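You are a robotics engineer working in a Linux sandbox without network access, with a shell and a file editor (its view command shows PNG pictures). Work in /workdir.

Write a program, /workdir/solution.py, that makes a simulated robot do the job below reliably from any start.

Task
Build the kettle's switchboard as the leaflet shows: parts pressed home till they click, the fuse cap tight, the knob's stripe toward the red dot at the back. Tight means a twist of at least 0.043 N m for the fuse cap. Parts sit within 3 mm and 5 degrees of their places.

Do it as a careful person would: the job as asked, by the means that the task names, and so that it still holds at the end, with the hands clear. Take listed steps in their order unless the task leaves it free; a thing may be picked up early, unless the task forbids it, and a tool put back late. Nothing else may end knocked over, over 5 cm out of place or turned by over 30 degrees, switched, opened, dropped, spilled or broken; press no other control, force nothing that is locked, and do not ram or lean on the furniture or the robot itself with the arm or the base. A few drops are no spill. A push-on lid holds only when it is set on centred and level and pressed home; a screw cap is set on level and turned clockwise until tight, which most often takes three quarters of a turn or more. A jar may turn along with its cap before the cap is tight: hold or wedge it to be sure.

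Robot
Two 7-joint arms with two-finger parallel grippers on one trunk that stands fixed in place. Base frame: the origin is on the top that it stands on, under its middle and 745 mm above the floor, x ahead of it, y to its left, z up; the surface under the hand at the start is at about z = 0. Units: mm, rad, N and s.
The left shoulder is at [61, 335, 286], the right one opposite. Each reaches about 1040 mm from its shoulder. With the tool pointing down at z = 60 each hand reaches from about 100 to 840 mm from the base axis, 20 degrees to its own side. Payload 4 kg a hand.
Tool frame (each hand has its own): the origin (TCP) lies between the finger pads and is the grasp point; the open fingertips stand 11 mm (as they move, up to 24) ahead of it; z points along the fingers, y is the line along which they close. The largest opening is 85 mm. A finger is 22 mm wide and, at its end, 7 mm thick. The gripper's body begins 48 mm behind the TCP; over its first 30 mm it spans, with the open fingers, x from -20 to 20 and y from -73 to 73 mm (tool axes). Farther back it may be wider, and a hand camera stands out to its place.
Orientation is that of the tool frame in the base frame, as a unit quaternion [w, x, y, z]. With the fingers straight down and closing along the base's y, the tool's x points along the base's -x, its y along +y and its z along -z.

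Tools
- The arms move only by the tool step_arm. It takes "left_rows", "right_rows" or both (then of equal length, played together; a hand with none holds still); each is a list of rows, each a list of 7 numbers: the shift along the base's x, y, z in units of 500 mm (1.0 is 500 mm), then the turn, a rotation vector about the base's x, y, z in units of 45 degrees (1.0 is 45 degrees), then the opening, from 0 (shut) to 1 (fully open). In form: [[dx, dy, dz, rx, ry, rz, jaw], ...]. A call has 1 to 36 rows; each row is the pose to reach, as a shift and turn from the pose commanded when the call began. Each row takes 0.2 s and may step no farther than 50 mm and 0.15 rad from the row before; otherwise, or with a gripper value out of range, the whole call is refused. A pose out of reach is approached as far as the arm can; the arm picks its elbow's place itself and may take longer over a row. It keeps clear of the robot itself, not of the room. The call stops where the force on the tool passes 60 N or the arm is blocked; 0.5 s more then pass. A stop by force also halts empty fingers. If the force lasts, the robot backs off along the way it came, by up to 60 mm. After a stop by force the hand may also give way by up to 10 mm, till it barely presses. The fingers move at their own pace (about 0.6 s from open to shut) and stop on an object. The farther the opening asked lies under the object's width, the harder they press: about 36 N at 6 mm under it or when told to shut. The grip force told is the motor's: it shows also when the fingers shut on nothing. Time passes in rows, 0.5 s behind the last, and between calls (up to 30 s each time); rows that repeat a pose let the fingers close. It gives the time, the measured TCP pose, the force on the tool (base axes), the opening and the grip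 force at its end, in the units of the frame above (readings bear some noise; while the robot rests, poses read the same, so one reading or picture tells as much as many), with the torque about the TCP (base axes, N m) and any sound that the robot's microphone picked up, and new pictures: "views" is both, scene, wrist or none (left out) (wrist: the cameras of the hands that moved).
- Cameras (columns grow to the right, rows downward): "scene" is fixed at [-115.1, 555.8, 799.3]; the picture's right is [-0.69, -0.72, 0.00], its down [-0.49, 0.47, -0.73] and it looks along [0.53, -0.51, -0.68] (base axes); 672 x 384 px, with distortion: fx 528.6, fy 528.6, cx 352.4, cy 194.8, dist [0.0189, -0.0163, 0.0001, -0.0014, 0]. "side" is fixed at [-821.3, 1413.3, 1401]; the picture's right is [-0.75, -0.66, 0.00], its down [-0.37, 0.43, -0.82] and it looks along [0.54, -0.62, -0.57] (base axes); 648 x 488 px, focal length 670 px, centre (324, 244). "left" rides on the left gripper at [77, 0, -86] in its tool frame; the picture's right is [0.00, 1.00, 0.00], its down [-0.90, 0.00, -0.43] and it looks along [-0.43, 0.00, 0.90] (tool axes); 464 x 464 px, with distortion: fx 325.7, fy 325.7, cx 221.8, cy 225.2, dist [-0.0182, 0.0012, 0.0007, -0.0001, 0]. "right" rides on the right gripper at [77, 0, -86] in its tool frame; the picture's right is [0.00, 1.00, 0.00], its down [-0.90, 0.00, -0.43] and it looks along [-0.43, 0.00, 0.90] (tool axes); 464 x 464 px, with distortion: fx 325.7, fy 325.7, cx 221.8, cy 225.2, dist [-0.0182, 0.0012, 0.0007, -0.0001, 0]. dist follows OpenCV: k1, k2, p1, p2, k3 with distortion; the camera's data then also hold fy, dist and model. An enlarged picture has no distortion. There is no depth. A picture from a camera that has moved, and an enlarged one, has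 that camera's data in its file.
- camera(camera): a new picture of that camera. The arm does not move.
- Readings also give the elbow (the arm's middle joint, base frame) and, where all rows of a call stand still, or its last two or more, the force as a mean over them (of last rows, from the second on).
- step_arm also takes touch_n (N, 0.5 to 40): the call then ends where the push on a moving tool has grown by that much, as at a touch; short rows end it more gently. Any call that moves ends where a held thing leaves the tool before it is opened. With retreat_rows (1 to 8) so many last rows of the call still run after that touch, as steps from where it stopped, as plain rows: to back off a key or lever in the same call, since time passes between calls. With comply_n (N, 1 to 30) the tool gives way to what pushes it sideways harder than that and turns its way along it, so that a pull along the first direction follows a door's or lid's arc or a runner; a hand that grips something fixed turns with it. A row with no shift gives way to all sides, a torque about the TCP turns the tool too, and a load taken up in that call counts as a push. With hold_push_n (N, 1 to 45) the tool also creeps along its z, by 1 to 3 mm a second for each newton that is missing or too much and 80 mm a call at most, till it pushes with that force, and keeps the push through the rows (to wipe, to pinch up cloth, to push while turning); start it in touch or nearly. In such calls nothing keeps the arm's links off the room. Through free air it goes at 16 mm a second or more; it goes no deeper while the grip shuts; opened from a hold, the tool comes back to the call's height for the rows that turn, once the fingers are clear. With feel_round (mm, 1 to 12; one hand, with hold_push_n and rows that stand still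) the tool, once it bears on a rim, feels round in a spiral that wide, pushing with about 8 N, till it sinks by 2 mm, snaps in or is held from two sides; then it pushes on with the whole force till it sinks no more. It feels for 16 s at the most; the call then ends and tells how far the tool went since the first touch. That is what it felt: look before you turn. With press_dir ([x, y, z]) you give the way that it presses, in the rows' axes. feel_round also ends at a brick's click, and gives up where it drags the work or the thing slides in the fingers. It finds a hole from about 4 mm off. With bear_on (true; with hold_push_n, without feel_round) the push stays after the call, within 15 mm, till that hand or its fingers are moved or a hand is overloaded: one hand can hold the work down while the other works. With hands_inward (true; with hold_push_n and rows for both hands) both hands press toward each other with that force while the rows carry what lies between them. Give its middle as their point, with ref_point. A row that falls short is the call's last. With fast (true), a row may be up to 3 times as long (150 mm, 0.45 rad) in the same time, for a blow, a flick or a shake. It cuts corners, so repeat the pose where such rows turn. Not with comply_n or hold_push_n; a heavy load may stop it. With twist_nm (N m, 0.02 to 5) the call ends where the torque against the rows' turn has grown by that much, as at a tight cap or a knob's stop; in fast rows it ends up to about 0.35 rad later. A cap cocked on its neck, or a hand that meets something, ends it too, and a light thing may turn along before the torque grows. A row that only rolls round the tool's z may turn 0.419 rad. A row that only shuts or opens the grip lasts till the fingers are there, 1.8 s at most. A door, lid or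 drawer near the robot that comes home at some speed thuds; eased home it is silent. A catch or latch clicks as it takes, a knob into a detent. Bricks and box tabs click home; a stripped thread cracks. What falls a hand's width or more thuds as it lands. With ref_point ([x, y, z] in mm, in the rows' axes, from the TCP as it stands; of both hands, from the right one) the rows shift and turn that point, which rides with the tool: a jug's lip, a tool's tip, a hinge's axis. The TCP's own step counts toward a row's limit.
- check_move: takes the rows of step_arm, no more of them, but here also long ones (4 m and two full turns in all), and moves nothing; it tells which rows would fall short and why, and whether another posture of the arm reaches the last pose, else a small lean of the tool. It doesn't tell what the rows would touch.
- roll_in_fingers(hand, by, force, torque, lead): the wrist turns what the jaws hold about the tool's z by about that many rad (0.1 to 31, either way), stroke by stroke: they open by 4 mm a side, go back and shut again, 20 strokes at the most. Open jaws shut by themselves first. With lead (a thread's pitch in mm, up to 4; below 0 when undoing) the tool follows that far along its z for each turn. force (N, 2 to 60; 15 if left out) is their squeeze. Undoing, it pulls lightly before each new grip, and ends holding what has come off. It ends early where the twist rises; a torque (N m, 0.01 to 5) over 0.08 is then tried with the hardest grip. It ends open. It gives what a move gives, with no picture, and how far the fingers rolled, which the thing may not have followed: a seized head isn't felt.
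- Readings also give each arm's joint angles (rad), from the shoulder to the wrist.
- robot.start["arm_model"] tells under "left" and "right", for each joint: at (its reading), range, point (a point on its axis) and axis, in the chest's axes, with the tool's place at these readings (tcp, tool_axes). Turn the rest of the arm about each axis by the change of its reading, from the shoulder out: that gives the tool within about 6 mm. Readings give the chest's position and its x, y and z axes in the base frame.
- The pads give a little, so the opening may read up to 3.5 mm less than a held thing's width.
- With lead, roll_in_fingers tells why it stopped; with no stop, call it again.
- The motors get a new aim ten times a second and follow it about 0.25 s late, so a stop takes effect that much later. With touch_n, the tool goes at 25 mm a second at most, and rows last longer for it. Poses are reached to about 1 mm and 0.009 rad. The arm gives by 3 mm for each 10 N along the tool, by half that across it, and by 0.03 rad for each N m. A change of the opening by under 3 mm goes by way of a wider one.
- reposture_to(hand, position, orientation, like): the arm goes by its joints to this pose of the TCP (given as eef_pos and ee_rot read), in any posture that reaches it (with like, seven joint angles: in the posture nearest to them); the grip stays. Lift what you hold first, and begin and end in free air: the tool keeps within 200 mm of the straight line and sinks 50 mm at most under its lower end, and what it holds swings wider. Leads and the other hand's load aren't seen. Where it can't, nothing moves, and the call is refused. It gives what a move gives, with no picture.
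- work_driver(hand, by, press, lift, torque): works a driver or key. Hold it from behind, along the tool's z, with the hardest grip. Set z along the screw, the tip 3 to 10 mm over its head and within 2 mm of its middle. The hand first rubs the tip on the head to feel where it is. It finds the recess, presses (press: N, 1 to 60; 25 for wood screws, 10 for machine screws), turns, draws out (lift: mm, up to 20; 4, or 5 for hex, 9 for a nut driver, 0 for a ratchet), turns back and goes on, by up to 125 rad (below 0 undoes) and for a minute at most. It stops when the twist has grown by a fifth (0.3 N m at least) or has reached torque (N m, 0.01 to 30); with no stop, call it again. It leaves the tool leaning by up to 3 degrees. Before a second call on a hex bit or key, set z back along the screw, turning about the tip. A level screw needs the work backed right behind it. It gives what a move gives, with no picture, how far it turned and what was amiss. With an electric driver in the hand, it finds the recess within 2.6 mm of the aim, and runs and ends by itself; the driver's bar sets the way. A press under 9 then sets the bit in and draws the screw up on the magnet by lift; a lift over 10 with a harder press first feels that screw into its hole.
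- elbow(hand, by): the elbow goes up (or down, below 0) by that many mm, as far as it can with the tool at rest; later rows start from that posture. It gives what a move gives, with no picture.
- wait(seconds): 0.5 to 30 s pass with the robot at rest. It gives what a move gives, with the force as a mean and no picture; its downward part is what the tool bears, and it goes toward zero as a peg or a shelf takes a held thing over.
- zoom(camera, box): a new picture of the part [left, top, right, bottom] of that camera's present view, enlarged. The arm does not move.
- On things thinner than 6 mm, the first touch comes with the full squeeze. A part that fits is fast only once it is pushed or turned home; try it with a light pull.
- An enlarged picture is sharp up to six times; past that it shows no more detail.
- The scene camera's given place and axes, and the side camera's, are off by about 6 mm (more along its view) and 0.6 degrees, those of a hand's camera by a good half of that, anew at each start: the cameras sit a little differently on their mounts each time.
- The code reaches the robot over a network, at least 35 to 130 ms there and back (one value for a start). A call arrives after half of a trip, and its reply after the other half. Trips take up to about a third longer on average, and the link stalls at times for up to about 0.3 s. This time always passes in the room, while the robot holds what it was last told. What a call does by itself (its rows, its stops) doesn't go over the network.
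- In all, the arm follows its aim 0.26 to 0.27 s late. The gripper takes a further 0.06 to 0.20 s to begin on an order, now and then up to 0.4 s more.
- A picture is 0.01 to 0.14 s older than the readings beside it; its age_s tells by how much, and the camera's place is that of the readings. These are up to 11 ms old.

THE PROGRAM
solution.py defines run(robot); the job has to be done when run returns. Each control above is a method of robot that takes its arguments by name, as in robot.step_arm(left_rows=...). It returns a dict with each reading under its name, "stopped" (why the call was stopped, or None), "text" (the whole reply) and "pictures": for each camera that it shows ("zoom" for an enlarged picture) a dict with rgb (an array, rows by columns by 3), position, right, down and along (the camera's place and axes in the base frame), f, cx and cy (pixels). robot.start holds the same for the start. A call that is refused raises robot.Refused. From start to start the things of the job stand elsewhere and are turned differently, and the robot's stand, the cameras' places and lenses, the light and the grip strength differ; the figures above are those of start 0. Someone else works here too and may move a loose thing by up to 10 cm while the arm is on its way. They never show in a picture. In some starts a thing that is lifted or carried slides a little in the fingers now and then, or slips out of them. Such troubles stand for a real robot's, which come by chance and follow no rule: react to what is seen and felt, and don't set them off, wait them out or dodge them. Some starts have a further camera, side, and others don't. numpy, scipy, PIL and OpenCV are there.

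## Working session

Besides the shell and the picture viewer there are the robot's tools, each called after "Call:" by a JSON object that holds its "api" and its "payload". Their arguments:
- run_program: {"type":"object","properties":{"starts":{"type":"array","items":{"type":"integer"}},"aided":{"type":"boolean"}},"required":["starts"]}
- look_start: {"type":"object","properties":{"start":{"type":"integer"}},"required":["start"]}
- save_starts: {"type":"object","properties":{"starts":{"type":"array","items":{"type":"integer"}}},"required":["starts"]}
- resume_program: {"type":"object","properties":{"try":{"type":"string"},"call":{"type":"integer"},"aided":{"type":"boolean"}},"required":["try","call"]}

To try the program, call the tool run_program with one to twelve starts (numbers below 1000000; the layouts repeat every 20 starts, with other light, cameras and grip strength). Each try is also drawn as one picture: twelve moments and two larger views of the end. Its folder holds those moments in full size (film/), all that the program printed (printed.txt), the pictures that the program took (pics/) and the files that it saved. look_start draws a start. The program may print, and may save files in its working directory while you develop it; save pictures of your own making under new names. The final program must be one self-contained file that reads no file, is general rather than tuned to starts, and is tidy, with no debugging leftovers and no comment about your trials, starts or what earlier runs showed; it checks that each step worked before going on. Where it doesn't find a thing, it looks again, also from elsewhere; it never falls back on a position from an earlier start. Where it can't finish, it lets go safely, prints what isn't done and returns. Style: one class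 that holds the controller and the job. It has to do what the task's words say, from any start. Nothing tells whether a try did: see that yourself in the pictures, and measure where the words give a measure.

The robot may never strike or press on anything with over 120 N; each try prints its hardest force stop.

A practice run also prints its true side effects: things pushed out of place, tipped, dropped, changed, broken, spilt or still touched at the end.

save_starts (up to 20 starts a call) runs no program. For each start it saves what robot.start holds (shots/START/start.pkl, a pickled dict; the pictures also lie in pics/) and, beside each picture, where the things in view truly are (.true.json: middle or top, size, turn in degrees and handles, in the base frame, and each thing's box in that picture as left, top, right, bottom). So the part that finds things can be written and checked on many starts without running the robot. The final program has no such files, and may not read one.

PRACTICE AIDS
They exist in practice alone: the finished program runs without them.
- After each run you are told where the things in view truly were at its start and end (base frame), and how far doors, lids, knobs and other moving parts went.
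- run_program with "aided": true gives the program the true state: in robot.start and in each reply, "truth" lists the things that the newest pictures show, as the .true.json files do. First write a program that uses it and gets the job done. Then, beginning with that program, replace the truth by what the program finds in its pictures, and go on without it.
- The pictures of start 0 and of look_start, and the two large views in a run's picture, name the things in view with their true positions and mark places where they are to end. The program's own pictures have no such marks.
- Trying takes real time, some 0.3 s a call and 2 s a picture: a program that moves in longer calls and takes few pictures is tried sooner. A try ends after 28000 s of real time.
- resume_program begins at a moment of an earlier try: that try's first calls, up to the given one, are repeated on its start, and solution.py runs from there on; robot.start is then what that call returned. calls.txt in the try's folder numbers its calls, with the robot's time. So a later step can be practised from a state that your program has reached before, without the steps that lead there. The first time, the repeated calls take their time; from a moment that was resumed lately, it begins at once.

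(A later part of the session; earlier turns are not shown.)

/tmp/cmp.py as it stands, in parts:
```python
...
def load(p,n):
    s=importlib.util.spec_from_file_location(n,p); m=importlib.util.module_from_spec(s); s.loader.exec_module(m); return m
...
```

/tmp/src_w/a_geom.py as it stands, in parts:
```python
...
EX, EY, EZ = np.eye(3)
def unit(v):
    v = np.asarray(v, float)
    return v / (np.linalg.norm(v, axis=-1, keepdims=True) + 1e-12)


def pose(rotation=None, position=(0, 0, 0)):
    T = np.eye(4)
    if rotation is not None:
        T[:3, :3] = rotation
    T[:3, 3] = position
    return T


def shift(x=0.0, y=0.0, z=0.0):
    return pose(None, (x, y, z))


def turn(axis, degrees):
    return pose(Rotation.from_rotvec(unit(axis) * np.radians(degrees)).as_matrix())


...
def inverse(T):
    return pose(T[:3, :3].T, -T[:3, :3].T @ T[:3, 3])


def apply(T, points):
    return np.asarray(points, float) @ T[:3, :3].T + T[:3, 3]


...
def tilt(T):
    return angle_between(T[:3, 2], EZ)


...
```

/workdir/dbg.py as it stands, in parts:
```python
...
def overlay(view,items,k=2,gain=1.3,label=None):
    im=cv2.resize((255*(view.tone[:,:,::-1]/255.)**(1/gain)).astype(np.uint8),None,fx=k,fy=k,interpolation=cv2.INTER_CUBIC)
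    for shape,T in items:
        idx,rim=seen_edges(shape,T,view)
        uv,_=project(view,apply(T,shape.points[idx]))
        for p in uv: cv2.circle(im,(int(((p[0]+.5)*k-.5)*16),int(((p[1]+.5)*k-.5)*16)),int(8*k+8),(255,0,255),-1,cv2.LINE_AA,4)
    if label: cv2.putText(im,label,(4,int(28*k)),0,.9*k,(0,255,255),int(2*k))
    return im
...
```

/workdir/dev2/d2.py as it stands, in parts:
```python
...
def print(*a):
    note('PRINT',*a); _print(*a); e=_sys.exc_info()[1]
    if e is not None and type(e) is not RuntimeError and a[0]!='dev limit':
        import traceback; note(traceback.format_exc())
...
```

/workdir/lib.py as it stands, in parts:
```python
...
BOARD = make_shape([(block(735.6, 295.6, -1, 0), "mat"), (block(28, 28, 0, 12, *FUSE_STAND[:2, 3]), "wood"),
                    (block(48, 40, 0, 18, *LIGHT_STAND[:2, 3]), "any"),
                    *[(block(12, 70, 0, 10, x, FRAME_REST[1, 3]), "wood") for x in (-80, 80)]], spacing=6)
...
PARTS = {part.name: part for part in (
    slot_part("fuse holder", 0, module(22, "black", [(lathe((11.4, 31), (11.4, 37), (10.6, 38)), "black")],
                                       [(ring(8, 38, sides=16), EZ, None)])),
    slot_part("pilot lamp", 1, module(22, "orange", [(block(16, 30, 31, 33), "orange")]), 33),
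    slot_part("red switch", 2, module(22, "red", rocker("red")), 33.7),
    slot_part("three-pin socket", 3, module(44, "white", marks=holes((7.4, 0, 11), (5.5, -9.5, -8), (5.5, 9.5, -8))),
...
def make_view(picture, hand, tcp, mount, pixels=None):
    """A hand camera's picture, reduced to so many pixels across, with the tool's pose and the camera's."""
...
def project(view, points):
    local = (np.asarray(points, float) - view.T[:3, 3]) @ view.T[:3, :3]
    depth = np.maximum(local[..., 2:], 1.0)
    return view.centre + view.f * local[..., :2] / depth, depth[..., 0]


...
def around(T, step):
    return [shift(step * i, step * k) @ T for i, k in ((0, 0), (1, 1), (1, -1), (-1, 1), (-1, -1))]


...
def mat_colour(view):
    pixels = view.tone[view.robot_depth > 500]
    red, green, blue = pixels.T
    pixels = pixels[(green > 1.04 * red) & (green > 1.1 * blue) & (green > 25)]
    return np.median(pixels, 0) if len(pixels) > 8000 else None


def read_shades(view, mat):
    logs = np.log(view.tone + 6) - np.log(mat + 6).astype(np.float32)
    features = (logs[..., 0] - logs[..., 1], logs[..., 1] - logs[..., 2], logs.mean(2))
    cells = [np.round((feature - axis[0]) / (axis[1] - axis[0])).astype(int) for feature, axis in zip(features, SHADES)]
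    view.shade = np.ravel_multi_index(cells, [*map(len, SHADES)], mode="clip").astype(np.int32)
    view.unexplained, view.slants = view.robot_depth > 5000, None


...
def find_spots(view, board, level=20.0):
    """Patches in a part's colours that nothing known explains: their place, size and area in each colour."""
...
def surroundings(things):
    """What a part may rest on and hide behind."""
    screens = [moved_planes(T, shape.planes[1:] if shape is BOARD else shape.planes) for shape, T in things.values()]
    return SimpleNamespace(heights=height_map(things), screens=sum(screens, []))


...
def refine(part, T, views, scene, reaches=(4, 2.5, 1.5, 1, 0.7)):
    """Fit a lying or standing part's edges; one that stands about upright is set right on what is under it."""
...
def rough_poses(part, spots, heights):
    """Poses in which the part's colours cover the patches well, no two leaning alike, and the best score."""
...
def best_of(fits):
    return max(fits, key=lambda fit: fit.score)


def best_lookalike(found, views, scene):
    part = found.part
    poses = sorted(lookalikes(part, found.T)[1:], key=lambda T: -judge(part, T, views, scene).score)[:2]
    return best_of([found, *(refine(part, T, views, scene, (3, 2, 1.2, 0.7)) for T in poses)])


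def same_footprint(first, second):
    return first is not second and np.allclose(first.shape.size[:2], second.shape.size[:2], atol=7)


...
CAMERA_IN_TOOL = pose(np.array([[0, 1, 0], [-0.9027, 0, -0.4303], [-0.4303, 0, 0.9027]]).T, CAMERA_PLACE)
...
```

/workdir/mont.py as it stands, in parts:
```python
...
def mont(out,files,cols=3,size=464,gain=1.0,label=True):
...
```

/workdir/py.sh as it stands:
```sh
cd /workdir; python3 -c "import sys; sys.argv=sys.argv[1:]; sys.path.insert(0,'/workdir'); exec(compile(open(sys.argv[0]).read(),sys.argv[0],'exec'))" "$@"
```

View /tmp/m.png

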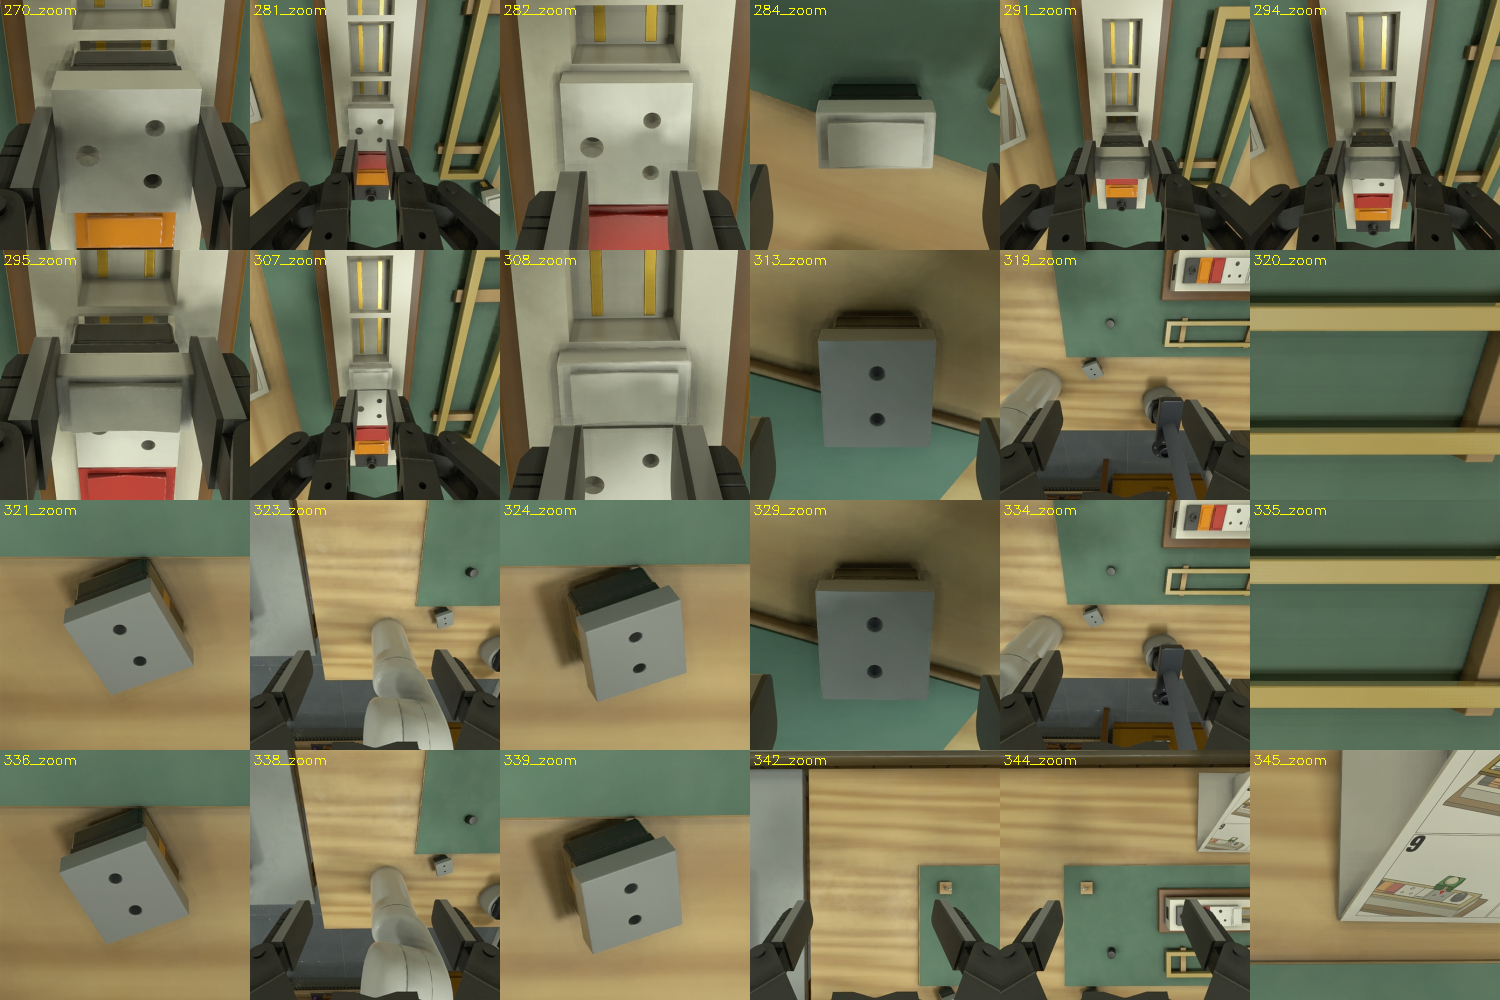

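```bash
cd /workdir && grep -n "def look\b" -A42 src/y1_control.py; grep -n "def things" -A14 src/y1_control.py; ls runs/046_start66/pics | grep png | head -30 | tr '\n' ' '; for n in 013 020 313 329 321 324; do cat runs/046_start66/pics/${n}_zoom.json; echo; done
```

```text
249:    def look(self, hand, point=None, size=None, pixels=None):
250-        """A picture by the hand's camera: all that it sees, or so many mm around a point."""
251-        lens = self.lenses[hand]
252-        full = np.array(lens["rgb"].shape[1::-1])
253-        box = [0, 0, *full]
254-        if point is not None:
255-            local = apply(inverse(self.measured(hand) @ self.mount[hand]), point)
256-            depth = max(local[2], 30)
257-            half = np.clip(size / 2 * lens["f"] / depth, full.min() / 12 + 1, full.min() / 2)
258-            middle = np.clip((lens["cx"], lens["cy"]) + lens["f"] * local[:2] / depth, half, full - half)
259-            box = [*np.round(middle - half), *np.minimum(np.round(middle - half) + round(2 * half), full)]
260-        picture = self.listen(self.robot.zoom(camera=hand, box=[int(side) for side in box]))["pictures"]["zoom"]
261-        view = make_view(picture, hand, self.measured(hand)[:3, 3], self.mount[hand], pixels)
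262-        fingers = hand_spheres(min(self.width(hand), 85))
263-        mask_robot(view, np.vstack([carried(view.tool, fingers[fingers[:, 2] > -95]), self.trunk_spheres(),
264-                                    self.bystander(hand)]), -0.6 if self.held else 2.5)
265-        if self.mat.get(hand) is not None:
266-            read_shades(view, self.mat[hand])
267-        return view
268-
86:    def things(self, but=()):
87-        """Everything that stands on the table, by name: its shape and pose."""
88-        things = {name: (PARTS[name].shape, T) for name, T in self.loose.items() if name not in but}
89-        things.update({name: (PARTS[name].shape, self.case @ PARTS[name].seat) for name in self.built})
90-        return {**things, "board": (BOARD, self.board), "case": (CASE, self.case), "leaflet": (LEAFLET, self.leaflet)}
91-
92-    def obstacles(self, but=()):
93-        if self.board is None:
94-            return [solid(points) for points in UNSEEN_ROOM]
95-        return [solid(LEAFLET_ROOM, self.leaflet), *[solid(points, self.board) for points in ROOM],
96-                *[solid(points, T) for shape, T in self.things(but).values() for points, _ in shape.solids]]
97-
98-    def bystander(self, hand):
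99-        """The other arm, as it stands."""
100-        other = other_hand(hand)
000_left.png 000_right.png 000_scene.png 000_side.png 013_zoom.png 020_zoom.png 024_zoom.png 028_zoom.png 032_zoom.png 036_zoom.png 039_zoom.png 041_zoom.png 044_zoom.png 048_zoom.png 050_zoom.png 053_zoom.png 056_zoom.png 057_zoom.png 058_zoom.png 059_zoom.png 061_zoom.png 062_zoom.png 063_zoom.png 064_zoom.png 065_zoom.png 068_zoom.png 069_zoom.png 070_zoom.png 071_zoom.png 072_zoom.png {"position": [430.2, 119.8, 428.5], "right": [0.0044, -1.0, -0.004], "down": [-1.0, -0.0044, 0.0062], "along": [-0.0062, 0.0039, -1.0], "f": 319.6, "cx": 221.4, "cy": 225.5, "age_s": 0.077}
{"position": [431.4, -159.6, 430.9], "right": [0.0014, -1.0, -0.0002], "down": [-0.9999, -0.0014, 0.0107], "along": [-0.0107, 0.0003, -0.9999], "f": 319.6, "cx": 221.4, "cy": 225.5, "age_s": 0.087}
{"position": [6.0, 145.8, 150.5], "right": [-0.3656, 0.9308, -0.0004], "down": [0.7139, 0.2807, 0.6415], "along": [0.5972, 0.2342, -0.7671], "f": 828.0, "cx": 241.6, "cy": 202.0, "age_s": 0.087}
{"position": [8.3, 148.8, 150.8], "right": [-0.3667, 0.9303, -0.0087], "down": [0.7151, 0.2878, 0.637], "along": [0.5951, 0.2274, -0.7708], "f": 823.3, "cx": 242.9, "cy": 216.0, "age_s": 0.067}
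{"position": [301.3, 119.4, 427.2], "right": [0.0073, -1.0, -0.0028], "down": [-0.9043, -0.0078, 0.427], "along": [-0.427, -0.0006, -0.9043], "f": 1907.2, "cx": 532.8, "cy": 265.6, "age_s": 0.084}
{"position": [302.5, 379.4, 428.4], "right": [-0.0005, -1.0, -0.0004], "down": [-0.9031, 0.0003, 0.4294], "along": [-0.4294, 0.0006, -0.9031], "f": 1888.6, "cx": -581.9, "cy": 288.9, "age_s": 0.067}
```

```bash
cd /workdir && cat > /tmp/pv.py <<'EOF'
from dbg import *
import json
from PIL import Image
def pv(run,n,mat=None,pixels=None):
    p=json.load(open(f'/workdir/runs/{run}/pics/{n:03d}_zoom.json')); p['rgb']=np.array(Image.open(f'/workdir/runs/{run}/pics/{n:03d}_zoom.png').convert('RGB'))
    u,_,vt=np.linalg.svd(np.c_[p['right'],p['down'],p['along']]); C=pose(u@vt,p['position'])
    tcp=(C@inverse(CAMERA_IN_TOOL))[:3,3]
    v=make_view(p,'left',tcp,CAMERA_IN_TOOL,pixels)
    v.robot_depth[max(0,int(v.centre[1]+0.58*v.f)):]=0
    if mat is not None: read_shades(v,mat)
    return v
EOF
cp /tmp/pv.py pv.py
cat > /tmp/x.py <<'EOF'
from pv import *
run='046_start66'
m=mat_colour(pv(run,13)); print(m, mat_colour(pv(run,20)))
part=PARTS['two-pin socket']
board=shift(290,-110,9)@turn(EZ,-90)
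scene=surroundings({'board':(BOARD,board)})
ims=[]
for n in (321,324,313,329):
    v=pv(run,n,m)
    sp=find_spots(v,board); print(n,[(s.point.round(),round(s.area),round(s.size),s.areas.round()) for s in sp])
    spot=SimpleNamespace(point=np.array([115,189,20.]),size=60,view=v,ray=unit(np.array([115,189,20.])-v.T[:3,3]))
    if n==321 or n==324:
        g,_=rough_poses(part,[spot],scene.heights)
        f=best_of(refine(part,T,[v],scene) for T in g); T0=f.T
    else:
        f=best_of(refine(part,T,[v],scene) for T in around(T0,4))
    print(n,f.T[:3,3],tilt(f.T),f.support,f.colour,f.score,f.plausible)
    c=project(v,apply(f.T,(0,10,31)))[0].astype(int)
    px=v.tone[c[1]-5:c[1]+5,c[0]-5:c[0]+5].reshape(-1,3).mean(0); l=np.log(px+6)-np.log(m+6); print('  face',px,l[0]-l[1],l[1]-l[2],l.mean())
    ims.append(overlay(v,[(part.shape,f.T)],1))
mont('/tmp/m.png',ims,4,380)
EOF
sh py.sh /tmp/x.py; grep -n "COLOURS =" -A2 src/a_geom.py
```

```text
[66.553 92.89  70.274] [ 73.56  105.548  85.201]
321 [(array([116., 189.,  20.]), 2134, 69, array([2008.,  419., 1809.,    0.,    0.,    0., 1718.,   49.,  138.,    0.,   35., 2029.,    0.]))]
321 [121.444 188.705   4.677] 14.834548267308843 0.7933632738548744 0.844264824690982 4081.9519787852387 True
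  face [103.753 109.299  97.559] 0.2603855 -0.1522975 0.2910811
324 [(array([121., 185.,  20.]), 2222, 72, array([2147.,  426., 1759.,    0.,    0.,    0.,  828.,   42.,   67.,    0.,   31., 2171.,    0.]))]
324 [123.909 189.692   4.616] 15.088162848813914 0.7504473319700671 0.8172392778004481 3733.3162721336766 True
  face [110.396 115.913 103.64 ] 0.26337767 -0.15356779 0.34828377
313 [(array([ 89., 179.,  20.]), 335, 45, array([335.,   2.,   0.,   0.,   0.,   0.,   0., 130.,  36.,   0.,  29., 269.,   0.])), (array([124., 188.,  20.]), 2178, 98, array([2142., 1626., 1981.,    0.,    0.,    0., 1934.,   70.,  106.,    3.,   25., 2114.,    0.])), (array([186., 157.,  20.]), 400, 69, array([396., 352., 350.,   0.,   0.,   0., 353.,   9.,   5.,   2.,   5., 388.,   0.])), (array([147., 256.,  20.]), 371, 68, array([367., 327., 325.,   0.,   0.,   0., 326.,  12.,   7.,   1.,  10., 358.,   0.]))]
313 [120.752 188.573   4.655] 14.890204692897541 0.5693506371793143 0.7769114175894337 2428.547606798333 True
  face [61.807 70.807 63.067] 0.18505573 -0.15346432 -0.13987176
329 [(array([ 89., 180.,  20.]), 276, 37, array([276.,   2.,   0.,   0.,   0.,   0.,   0.,  98.,  32.,   0.,  25., 220.,   0.])), (array([124., 188.,  20.]), 2185, 95, array([2152., 1650., 1981.,    0.,    0.,    0., 1931.,   74.,  110.,    2.,   21., 2119.,    0.])), (array([186., 158.,  20.]), 381, 60, array([377., 327., 327.,   0.,   0.,   0., 328.,  10.,   6.,   2.,   5., 370.,   0.])), (array([146., 256.,  20.]), 332, 59, array([329., 288., 287.,   0.,   0.,   0., 262.,  11.,   6.,   1.,   8., 320.,   0.]))]
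329 [119.865 188.171   4.601] 14.196129755410308 0.5908677443787712 0.7605211777184807 2508.0023204734407 True
  face [63.586 72.249 64.467] 0.19234657 -0.15492344 -0.11835178
102:COLOURS = ("black", "white", "grey", "red", "orange", "green", "steel", "gold", "brown", "mat", "wood", "print", "any")
103-
104-
```

View /tmp/m.png

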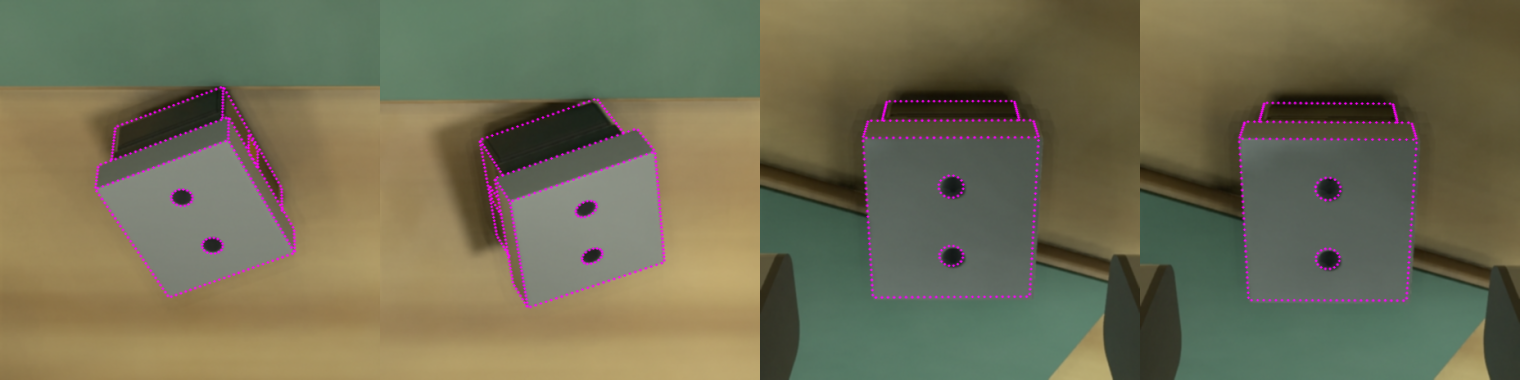

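```bash
cd /workdir && cat > /tmp/x.py <<'EOF'
from pv import *
run='046_start66'
part=PARTS['two-pin socket']
board=shift(290,-110,9)@turn(EZ,-90)
scene=surroundings({'board':(BOARD,board)})
mL,mR=mat_colour(pv(run,13)),mat_colour(pv(run,20))
v=pv(run,321,mL); spot=SimpleNamespace(point=np.array([115,189,20.]),size=60,view=v,ray=unit(np.array([115,189,20.])-v.T[:3,3]))
g,_=rough_poses(part,[spot],scene.heights); T0=best_of(refine(part,T,[v],scene) for T in g).T
for m in (mL,mR):
  for n in (313,329):
    v=pv(run,n,m); views=[v]
    f=best_of(refine(part,T,[v],scene) for T in around(T0,4))
    print(n,f.T[:3,3],round(tilt(f.T)),'sup %.2f col %.2f score %.0f'%(f.support,f.colour,f.score),f.plausible)
    for o in PARTS.values():
        if same_footprint(o,part):
            r=best_lookalike(refine(o,f.T,views,scene),views,scene)
            print('    ',o.name,'sup %.2f col %.2f score %.0f'%(r.support,r.colour,r.score),r.plausible)
    c=project(v,apply(f.T,(0,10,31)))[0].astype(int)
    px=v.tone[c[1]-5:c[1]+5,c[0]-5:c[0]+5].reshape(-1,3).mean(0); l=np.log(px+6)-np.log(m+6); print('  face',px,l[0]-l[1],l[1]-l[2],l.mean())
    for c in ((20,400),(400,420),(230,430),(60,60),(400,60)):
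        px=v.tone[c[1]-5:c[1]+5,c[0]-5:c[0]+5].reshape(-1,3).mean(0); l=np.log(px+6)-np.log(m+6); print('  bg',c,px,np.round([l[0]-l[1],l[1]-l[2],l.mean()],2))
EOF
sh py.sh /tmp/x.py
```

```text
313 [120.707 188.533   4.735] 15 sup 0.57 col 0.78 score 2448 True
     three-pin socket sup 0.45 col 0.40 score 1519 False
     timer unit sup 0.37 col 0.41 score 1383 False
     night light sup 0.27 col -0.46 score -491 False
  face [61.727 70.705 63.003] 0.18519783 -0.15386438 -0.14101808
  bg (20, 400) [33.094 33.61  23.691] [ 0.3   0.03 -0.83]
  bg (400, 420) [140.643 120.052  68.873] [0.46 0.26 0.31]
  bg (230, 430) [ 66.411 100.237  80.105] [-0.07 -0.05  0.06]
  bg (60, 60) [106.376  93.203  55.284] [0.43 0.22 0.07]
  bg (400, 60) [71.023 62.477 34.824] [ 0.43  0.26 -0.31]
329 [119.825 188.143   4.682] 14 sup 0.60 col 0.76 score 2530 True
     three-pin socket sup 0.46 col 0.37 score 1516 False
     timer unit sup 0.38 col 0.39 score 1387 False
     night light sup 0.29 col -0.48 score -488 False
  face [63.586 72.249 64.467] 0.19234657 -0.15492344 -0.11835178
  bg (20, 400) [31.527 32.081 22.276] [ 0.3   0.04 -0.87]
  bg (400, 420) [124.866 110.251  66.241] [0.43 0.22 0.23]
  bg (230, 430) [63.358 95.835 76.737] [-0.07 -0.05  0.02]
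  bg (60, 60) [108.439  95.035  56.817] [0.43 0.22 0.09]
  bg (400, 60) [70.116 61.778 34.222] [ 0.43  0.26 -0.32]
313 [120.707 188.533   4.735] 15 sup 0.57 col 0.72 score 2355 True
     three-pin socket sup 0.45 col 0.47 score 1634 True
     timer unit sup 0.37 col 0.48 score 1502 False
     night light sup 0.27 col -0.41 score -407 False
  face [61.727 70.705 63.003] 0.21345425 -0.095570564 -0.2714796
  bg (20, 400) [33.094 33.61  23.691] [ 0.32  0.09 -0.96]
  bg (400, 420) [140.643 120.052  68.873] [0.49 0.32 0.18]
  bg (230, 430) [ 66.411 100.237  80.105] [-0.05  0.01 -0.07]
  bg (60, 60) [106.376  93.203  55.284] [ 0.46  0.28 -0.06]
  bg (400, 60) [71.023 62.477 34.824] [ 0.46  0.32 -0.44]
329 [119.825 188.143   4.682] 14 sup 0.60 col 0.72 score 2460 True
     three-pin socket sup 0.46 col 0.46 score 1665 True
     timer unit sup 0.38 col 0.48 score 1541 False
     night light sup 0.29 col -0.43 score -419 False
  face [63.586 72.249 64.467] 0.22060299 -0.09662962 -0.24881332
  bg (20, 400) [31.527 32.081 22.276] [ 0.32  0.1  -1.  ]
  bg (400, 420) [124.866 110.251  66.241] [0.46 0.27 0.1 ]
  bg (230, 430) [63.358 95.835 76.737] [-0.05  0.01 -0.11]
  bg (60, 60) [108.439  95.035  56.817] [ 0.46  0.27 -0.04]
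  bg (400, 60) [70.116 61.778 34.222] [ 0.45  0.32 -0.45]
```

```bash
cd /workdir && cat src/y1_control.py | sed -n 1,248p
```

```text
# ---------------------------------------------------------------- the controller and the job

class Builder:
    """Drives the two arms and builds the switchboard."""

    def __init__(self, robot):
        self.robot, self.reply = robot, robot.start
        chest = pose(np.array(robot.start["chest axes"]).T, robot.start["chest position"])
        self.arms = {hand: make_arm(robot.start["arm_model"][hand], chest) for hand in HANDS}
        self.lenses = {hand: robot.start["pictures"][hand] for hand in HANDS}
        self.aim = {hand: self.measured(hand) for hand in HANDS}
        self.opening = dict.fromkeys(HANDS, 85.0)
        self.mount = dict.fromkeys(HANDS, CAMERA_IN_TOOL)
        self.troubles = (RuntimeError, ValueError, cv2.error, robot.Refused)
        self.random = np.random.default_rng(0)
        self.held, self.is_stuck = None, False
        self.board = self.case = self.leaflet = None
        self.mat, self.loose, self.last_seen = {}, {}, {}
        self.refuted = {name: [] for name in PARTS}
        self.built, self.sounds, self.failures = [], [], []
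        self.parked_spheres = {hand: arm_spheres(arm, best_postures(arm, PARKED[hand])[0][0], PARKED[hand])
                               for hand, arm in self.arms.items()}

    # ------------------------------------------------------------ readings and plain moves

    def order(self, control, **arguments):
        """Call one of the robot's controls; True when it ran to its end."""
        self.reply = self.listen(getattr(self.robot, control)(**arguments))
        return not self.reply["stopped"] and "out of reach" not in self.reply["text"]

    def listen(self, reply):
        """Note the sounds of catches that take or let go."""
        for line in re.findall(r"heard: (.*)", reply["text"]):
            self.sounds += re.findall(r"snap|click|pop", line)
        return reply

    def measured(self, hand):
        w, x, y, z = self.reply[hand + "_ee_rot"]
        return pose(Rotation.from_quat([x, y, z, w]).as_matrix(), self.reply[hand + "_eef_pos"])

    def joints(self, hand):
        return np.array(self.reply[hand + "_joint angles"], float)

    def width(self, hand):
        return float(self.reply[hand + "_width"])

    def follow(self, hand, path, **options):
        """Play the tool poses as rows; True when they ran to their end."""
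        for first in range(0, len(path), 20):
            start, leg = self.aim[hand], path[first:first + 20]
            jaw = self.opening[hand] / 85
            rows = [[*(T[:3, 3] - start[:3, 3]) / 500, *rotvec(T @ inverse(start)) / (np.pi / 4), jaw] for T in leg]
            arrived = self.order("step_arm", **{hand + "_rows": np.array(rows).tolist()}, **options)
            self.aim[hand] = self.reckon(hand, [start, *leg], arrived)
            if not arrived:
                return False
        return True

    def reckon(self, hand, path, arrived):
        """The pose that the arm now tends to: the rows' end, mended a little by the reading, which scatters."""
        now = self.measured(hand)
        if not arrived:
            on_line = "row's line" in self.reply["text"]
            return min(through(path, stride=0.25), key=lambda T: sum(gap(T, now))) if on_line else now
        if np.linalg.norm(self.reply[hand + "_force"]) > 2.5:
            return path[-1]
        trust = 0.25 if 0.1 < gap(path[-2], path[-1])[0] < 16 else 0.0
        return pose(now[:3, :3], path[-1][:3, 3] + trust * (now - path[-1])[:3, 3])

    def move(self, hand, goal, stride=45.0, rest=0, **options):
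        return self.follow(hand, glide(self.aim[hand], goal, stride=stride) + [goal] * rest, **options)

    def grip(self, hand, opening):
        self.opening[hand] = float(np.clip(opening, 0, 85))
        return self.follow(hand, [self.aim[hand]])

    def swing(self, hand, goal, posture):
        x, y, z, w = Rotation.from_matrix(goal[:3, :3]).as_quat().tolist()
        arrived = self.order("reposture_to", hand=hand, position=goal[:3, 3].tolist(), orientation=[w, x, y, z],
                             like=posture.tolist())
        self.aim[hand] = goal if arrived else self.measured(hand)
        return arrived

    # ------------------------------------------------------------ getting about

    def things(self, but=()):
        """Everything that stands on the table, by name: its shape and pose."""
        things = {name: (PARTS[name].shape, T) for name, T in self.loose.items() if name not in but}
        things.update({name: (PARTS[name].shape, self.case @ PARTS[name].seat) for name in self.built})
        return {**things, "board": (BOARD, self.board), "case": (CASE, self.case), "leaflet": (LEAFLET, self.leaflet)}

    def obstacles(self, but=()):
        if self.board is None:
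            return [solid(points) for points in UNSEEN_ROOM]
        return [solid(LEAFLET_ROOM, self.leaflet), *[solid(points, self.board) for points in ROOM],
                *[solid(points, T) for shape, T in self.things(but).values() for points, _ in shape.solids]]

    def bystander(self, hand):
        """The other arm, as it stands."""
        other = other_hand(hand)
        return arm_spheres(self.arms[other], self.joints(other), self.measured(other))

    def trunk_spheres(self):
        return np.vstack([MAST, *map(column_spheres, self.arms.values())])

    def tool_spheres(self, hand):
        """The hand with what it holds, in the tool's axes."""
        spheres = hand_spheres(max(self.opening[hand], min(self.width(hand), 85)))
        if self.held and self.held.hand == hand:
            points = apply(self.held.T, self.held.part.shape.points[::5])
            spheres = np.vstack([spheres, np.c_[points, np.zeros(len(points))]])
        return spheres

    def room_for_links(self, hand, Q, solids, bystander):
        links = link_spheres(self.arms[hand], Q)
        others = np.vstack([MAST, column_spheres(self.arms[other_hand(hand)]), bystander])
        return np.minimum(clearance(links[:, 2:], solids, others),
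                          clearance(links[:, -3:], (), column_spheres(self.arms[hand])))

    def find_way(self, hand, goal, posture, roundabout=False):
        """A clear way to a pose: rows, then swings of the joints where rows would strain the arm, then rows again."""
        start, now, arm = self.aim[hand], self.joints(hand), self.arms[hand]
        solids, bystander = self.obstacles(), self.bystander(hand)
        spheres, others = self.tool_spheres(hand), np.vstack([self.trunk_spheres(), bystander])
        strain, laden = discomfort(arm, np.array([now, posture]))[0].max(), self.held and self.held.hand == hand

        def room(tools, Q):
            if Q is None:
                return clearance(carried(tools, spheres), solids, others)
            return self.room_for_links(hand, Q, solids, bystander)

        def is_clear(tools, margin, Q=None):
            ends = room([start, goal], None if Q is None else np.array([now, posture]))
            away = np.linalg.norm(np.array(tools)[:, None, :3, 3] - [start[:3, 3], goal[:3, 3]], axis=2)
            return (room(tools, Q) > np.minimum(margin, (ends + 0.15 * np.maximum(0, away - 30)).min(1)) - 1).all()

        def by_rows(A, B, margin):
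            routes = [([start, A, B, goal], turns) for turns in ((0, -1, 1) if gap(start, goal)[1] > 70 else (0,))]
            for corners, turns in [*routes, ([start, A, detour(A, B), B, goal], 0)]:
                path = through(corners, turns)
                Q = track(arm, path, now) if is_clear(through(corners, turns, 15), margin) else None
                if (Q is not None and alike(arm, Q[-1], posture) and is_clear(path, margin, Q)
                        and discomfort(arm, Q)[0].max() < strain + 0.4):
                    return path, [], []

        def by_swings(A, B, margin, detours):
            up, down = through([start, A]), through([B, goal])
            if min(A[2, 3], B[2, 3]) < 125 or not is_clear(up + down, margin):
                return None
            rising, sinking = track(arm, up, now), track(arm, through([goal, B]), posture)
            if rising is None or sinking is None:
                return None
            first, last = rising[-1], sinking[-1]
            if not is_clear([A, B], margin + 6, np.array([first, last])):
                return None
            aside = self.random.normal(size=(detours, 7)) * np.linspace(0.2, 0.9, detours)[:, None]
            middles = np.clip((first + last) / 2 + aside, arm.limits[0] + 0.15, arm.limits[1] - 0.15)
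            for corners in [(first, middle, last) for middle in middles] or [(first, last)]:
                legs = list(zip(corners, corners[1:]))
                Q = np.vstack([np.linspace(*leg, 30) for leg in legs])
                if laden and (bend(Q) != bend(first)).any():
                    continue
                tools = forward(arm, Q)[2]
                if is_clear(tools, margin + 11) and is_clear(tools, margin + 6, Q):
                    stops = np.array([stop for leg in legs for stop in short_swings(arm, *leg)])
                    swings = list(zip([*forward(arm, stops)[2][:-1], B], stops))
                    return up if A[2, 3] > start[2, 3] else [], swings, down if B[2, 3] > goal[2, 3] else []

        def ways(margin):
            levels = [0, *(z for z in (130, 170, 230, 300, 380, 440) if z > min(start[2, 3], goal[2, 3]))]
            starts, goals = (start, drawn_off(arm, start, now)), (goal, drawn_off(arm, goal, posture))
            ends = [(raised(starts[i], level), raised(goals[k], level)) for i, k in ((0, 0), (1, 1), (1, 0))
                    for level in levels]
            for A, B in ends:
                yield by_rows(A, B, margin)
                if not roundabout:
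                    yield by_swings(A, B, margin, 0)
            for A, B in ends:
                yield by_swings(A, B, margin, 20)

        if room([goal], posture[None])[0] < 6:
            return None
        return next(filter(None, itertools.chain(ways(14), ways(6))), None)

    def steer(self, hand, path):
        """Play rows in legs, the shorter the nearer the elbow is to anything; stop where it strays toward that."""
        arm, solids = self.arms[hand], self.obstacles()
        while path:
            ahead = track(arm, path, self.joints(hand))
            if ahead is None:
                return False
            Q = np.vstack([self.joints(hand), ahead])
            links = link_spheres(arm, Q)[:, 2:]
            room = clearance(links, solids)
            links[1:, 5, 3] += ELBOW_DOUBT * np.abs(np.diff(Q, axis=0)).max(1).cumsum()
            count = max(1, np.argmax(np.r_[clearance(links[1:, 5:6], solids), -1] < 0))
            if room.min() < min(room[0] - 1, 0) or not self.follow(hand, path[:count]):
                return False
            path = path[count:]
        return True

    def come_forward(self, hand):
        """Lift the hand and draw it toward the open space before the trunk, as far as its way is clear."""
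        start = self.aim[hand]
        ready = pose(start[:3, :3], (340, 170 if hand == "left" else -170, 260))
        path = [start, *through([start, raised(start, 200), ready], stride=25)]
        room = clearance(carried(path, self.tool_spheres(hand)), self.obstacles(),
                         np.vstack([self.trunk_spheres(), self.bystander(hand)]))
        for T in path[1:np.argmax(np.r_[room, -np.inf] < min(room[0], 10) - 1)]:
            if not self.steer(hand, [T]):
                break

    def travel(self, hand, goal, posture=None):
        """Bring the hand to a pose, in the given posture or else in another; True when it got there."""
        postures = [q for q, _ in best_postures(self.arms[hand], goal)]
        if self.held and self.held.hand == hand:
            postures.sort(key=lambda q: bend(q) != bend(self.joints(hand)))
        postures = ([] if posture is None else [posture]) + postures[:3]
        for attempt, posture in enumerate(postures[:2] + postures):
            if attempt == len(postures[:2]):
                self.come_forward(hand)
            for roundabout in (False, True):
                way = self.find_way(hand, goal, posture, roundabout)
                if way is None:
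                    break
                before, swings, after = way
                reply = self.reply
                with contextlib.suppress(self.robot.Refused):
                    if (self.steer(hand, before) and all(self.swing(hand, *to) for to in swings)
                            and self.steer(hand, after)):
                        return True
                if self.reply is not reply and self.reply["stopped"]:
                    return False
        return False

    def is_parked(self, hand):
        return gap(self.aim[hand], PARKED[hand])[0] < 10

    def park(self, hand):
        return self.is_parked(hand) or self.travel(hand, PARKED[hand])

    def go(self, hand, goal, posture=None):
        """Travel once the other arm is out of the way."""
        self.park(other_hand(hand))
        return self.travel(hand, goal, posture)

    # ------------------------------------------------------------ looking
```

```bash
cd /workdir && cat dev2/log.py; ls dev2; cat src/d_arm.py | sed -n 1,110p
```

```text
import time as _time, pickle as _pickle, sys as _sys
_f=open('log.txt','w'); _t0=_time.time(); _nv=[0]; _vfs=[open('views00.pkl','wb')]
def note(*a):
    _f.write(' '.join(map(str,a))+'\n'); _f.flush()
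np.set_printoptions(precision=2,suppress=True,linewidth=200)
_order=Builder.order
def _logged(self,control,**a):
    c0=_time.process_time(); cpu=c0-getattr(self,'_cpu',c0)
    f=_sys._getframe(1); names=[]
    while f and len(names)<6: names.append(f.f_code.co_name); f=f.f_back
    who='<'.join([n for n in names if n not in('follow','move','<genexpr>','<module>','run')][:2])
    try: ok=_order(self,control,**a)
    except Exception as e:
        note('REFUSED',control,who,str(e)[:300]); raise
    r=self.reply; self._n=getattr(self,'_n',0)+1
    h=a.get('hand') or a.get('camera') or ('left' if 'left_rows' in a else 'right')
    extra={k:v for k,v in a.items() if k not in('left_rows','right_rows','hand','camera','position','orientation','like')}
    rows=len(a.get(h+'_rows',[]))
    txt=' | '.join(l for l in r['text'].split('\n') if l and not l.startswith(('left_','right_','chest','time_s','head pan')) and 'joints allow' not in l) if control!='zoom' else ''
    if control=='zoom': note(f"#{self._n} t={r['time_s']} cpu={cpu:.1f} zoom {h} v{_nv[0]} {who}")
    else: note(f"#{self._n} t={r['time_s']} cpu={cpu:.1f} {control[:4]} {h} {rows} {who} {extra or ''} p={r[h+'_eef_pos']} F={r[h+'_force']} M={r[h+'_torque']} w={r[h+'_width']} q={np.round(r[h+'_joint angles'],1).tolist()} {txt[:260]}")
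    self._cpu=_time.process_time()
    return ok
def _depth():
    n=0; f=_sys._getframe()
    while f: n+=1; f=f.f_back
    return n-1
Builder.order=_logged
_look=Builder.look
class _Tap:
    def __init__(self,robot): self._r=robot; self.last=None
    def __getattr__(self,n): return getattr(self._r,n)
    def zoom(self,**a):
        self.last=self._r.zoom(**a); return self.last
_init=Builder.__init__
def _init2(self,robot): _init(self,_Tap(robot))
Builder.__init__=_init2
def _looked(self,hand,point=None,size=None,pixels=None):
    c0=_time.process_time(); cpu=c0-getattr(self,'_cpu',c0)
    v=_look(self,hand,point,size,pixels); self._n=getattr(self,'_n',0)+1
    p=dict(self.robot.last['pictures']['zoom']); self.truth=self.robot.last.get('truth')
    note(f"#{self._n} cpu={cpu:.1f} zoom {hand} v{_nv[0]} {_sys._getframe(1).f_code.co_name} {point if point is None else np.round(point)} {size}"); self._cpu=_time.process_time()
    if _vfs[-1].tell()>30e6: _vfs[-1].close(); _vfs.append(open(f'views{len(_vfs):02d}.pkl','wb'))
    _vf=_vfs[-1]
    _nv[0]+=1; _pickle.dump(dict(pic=p,pixels=pixels,board=self.board,leaflet=self.leaflet,joints=self.joints(hand),sure=self.held and self.held.sure,hand=hand,tcp=self.measured(hand)[:3,3],mount=self.mount[hand],truth=self.truth,point=point,size=size,who=_sys._getframe(1).f_code.co_name,
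        depth=np.minimum(v.robot_depth,6e4).astype(np.uint16)[::2,::2].copy(),width=self.width(hand),time=self.reply['time_s'],n=self._n,case=self.case,loose=dict(self.loose),built=list(self.built),held=self.held and (self.held.part.name,self.held.T)),_vf); _vf.flush()
    return v
Builder.look=_looked
def dump():
    import resource
    note('real',round(_time.time()-_t0),'rss',resource.getrusage(0).ru_maxrss//1024)
big.py
cal.py
d1.py
d2.py
d3.py
drop.py
fdrop.py
ik.py
kn2.py
knob.py
log.py
relatch.py
wall.py
x1.py
# ---------------------------------------------------------------- arm kinematics

HANDS = ("left", "right")
DOWN = pose(np.diag([-1.0, 1.0, -1.0]))
CAMERA_PLACE = np.array([77.0, 0.0, -86.0])
CAMERA_IN_TOOL = pose(np.array([[0, 1, 0], [-0.9027, 0, -0.4303], [-0.4303, 0, 0.9027]]).T, CAMERA_PLACE)
ELBOW_UP = np.array([0.0, 0.5, 0.0, 1.7, 0.0, 0.9, 0.0])
ELBOW_DOUBT = 150.0  # mm that the elbow may stray from the way foreseen, for each rad that the joints turn


def other_hand(hand):
    return HANDS[1 - HANDS.index(hand)]


def make_arm(model, chest):
    return SimpleNamespace(at=np.array(model["at"]), limits=np.array(model["range"]).T,
                           points=apply(chest, model["point"]), axes=unit(np.array(model["axis"]) @ chest[:3, :3].T),
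                           tool=chest @ pose(np.array(model["tool_axes"]).T, model["tcp"]))


def forward(arm, Q):
    """Joint places, joint axes and tool poses for rows of joint angles."""
    R, t = np.tile(np.eye(3), (len(Q), 1, 1)), np.zeros((len(Q), 3))
    places, axes = [], []
    for point, axis, angle in zip(arm.points, arm.axes, (Q - arm.at).T):
        places.append(R @ point + t)
        axes.append(R @ axis)
        K = np.cross(np.eye(3), axis)
        R = R @ (np.eye(3) + np.sin(angle)[:, None, None] * K + (1 - np.cos(angle))[:, None, None] * (K @ K))
        t = places[-1] - R @ point
    tools = np.tile(np.eye(4), (len(Q), 1, 1))
    tools[:, :3, :3], tools[:, :3, 3] = R @ arm.tool[:3, :3], R @ arm.tool[:3, 3] + t
    return np.stack(places, 1), np.stack(axes, 1), tools


def discomfort(arm, Q):
    """A cost, with its slope, for joints near their ends and for an elbow that leans aside."""
    room = np.array([0.5, 0.4, 0.5, 0.12, 0.5, 0.35, 0.5])
    over = (np.maximum(0, Q - arm.limits[1] + room) - np.maximum(0, arm.limits[0] + room - Q)) / room
    lean = np.array([0.02, 0, 0.3, 0, 0.03, 0, 0.02])
    return (over ** 2 + lean * Q ** 2).sum(1), 2 * (over / room + lean * Q)


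def solve_joints(arm, targets, Q, easing=26):
    """Joint angles for the tool poses, found from Q and eased for so many rounds, and which poses were reached."""
    Q = np.array(Q, float)
    for left in range(easing + 4, -1, -1):
        places, axes, tools = forward(arm, Q)
        error = np.c_[(targets[:, :3, 3] - tools[:, :3, 3]) / 300,
                      Rotation.from_matrix(targets[:, :3, :3] @ tools[:, :3, :3].transpose(0, 2, 1)).as_rotvec()]
        if not left:
            return Q, np.linalg.norm(error, axis=1) < 0.006
        J = np.concatenate([np.cross(axes, tools[:, None, :3, 3] - places) / 300, axes], 2)
        back = J @ np.linalg.inv(J.transpose(0, 2, 1) @ J + 1e-3 * np.eye(6))
        ease = -np.clip(0.15 * discomfort(arm, Q)[1], -0.25, 0.25) * (left > 4)
        step = ease + np.einsum("nij,nj->ni", back, error - np.einsum("nij,ni->nj", J, ease))
        step /= np.maximum(1, np.abs(step).max(1, keepdims=True) / 0.5)
        Q = np.clip(Q + step, arm.limits[0] + 0.02, arm.limits[1] - 0.02)


def seed_postures(arm, target):
    """Elbow-up postures that face the target's wrist, with several twists of elbow and wrist."""
    reach = target[:3, 3] - 300 * target[:3, 2] - arm.points[1]
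    facing = np.arctan2(reach[1], reach[0]) * np.sign(arm.axes[0, 2])
    changes = (0, 0, 0), (0, 0, -1.7), (0.7, 1.3, 0), (-0.7, -1.3, 0), (0, 1.3, -1.7), (0, -1.3, -1.7)
    seeds = [ELBOW_UP + (facing + swing, 0, swing * 1.3, 0, wrist, bend, roll)
             for swing, wrist, bend in changes for roll in (-1.6, 1.6)]
    return np.clip(seeds, *arm.limits)


def best_postures(arm, target):
    """The postures that reach a tool pose, the easiest first, each with its cost; a straight wrist costs more."""
    seeds = seed_postures(arm, target)
    Q, reached = solve_joints(arm, np.tile(target, (len(seeds), 1, 1)), seeds)
    costs, found = discomfort(arm, Q)[0] + np.maximum(0, 0.35 - np.abs(Q[:, 5])), []
    for i in np.argsort(costs):
        if reached[i] and all(np.abs(Q[i] - posture).max() > 0.3 for posture, _ in found):
            found.append((Q[i], costs[i]))
    return found


def glide(A, B, roll_turns=0, stride=45.0):
    """Tool poses from A to B, a row apart: the tool leans over directly and rolls about itself on the way."""
    lean = np.cross(A[:3, 2], B[:3, 2])
    lean = unit(lean) * np.radians(angle_between(A[:3, 2], B[:3, 2]))
    rest = (twist([*lean, 0, 0, 0]) @ A)[:3, :3].T @ B[:3, :3]
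    roll = np.arctan2(rest[1, 0], rest[0, 0]) + 2 * np.pi * roll_turns
    way = B[:3, 3] - A[:3, 3]
    count = int(max(np.linalg.norm(way) / stride, np.hypot(np.linalg.norm(lean), roll) / 0.14)) + 1
    return [pose((twist([*lean * t, 0, 0, 0]) @ A @ turn(EZ, np.degrees(roll) * t))[:3, :3], A[:3, 3] + way * t)
            for t in np.arange(1, count + 1) / count]


def through(poses, roll_turns=0, stride=45.0):
    """Rows along the poses; the extra turns are made on the leg that turns most."""
    legs = [(A, B) for A, B in zip(poses, poses[1:]) if max(gap(A, B)) > 0.01] or [(poses[0], poses[-1])]
    widest = np.argmax([gap(A, B)[1] for A, B in legs])
    return [T for i, (A, B) in enumerate(legs) for T in glide(A, B, roll_turns * (i == widest), stride)]


def track(arm, path, q):
    """The joint angles along a path of rows from the posture q, moved the least; None where the arm cannot follow."""
    Q = [q]
    for T in path:
        found, reached = solve_joints(arm, T[None], Q[-1][None], easing=0)
        if not reached[0] or np.abs(found[0] - Q[-1]).max() > 0.6:
            return None
        Q.append(found[0])
    return np.array(Q[1:])
```

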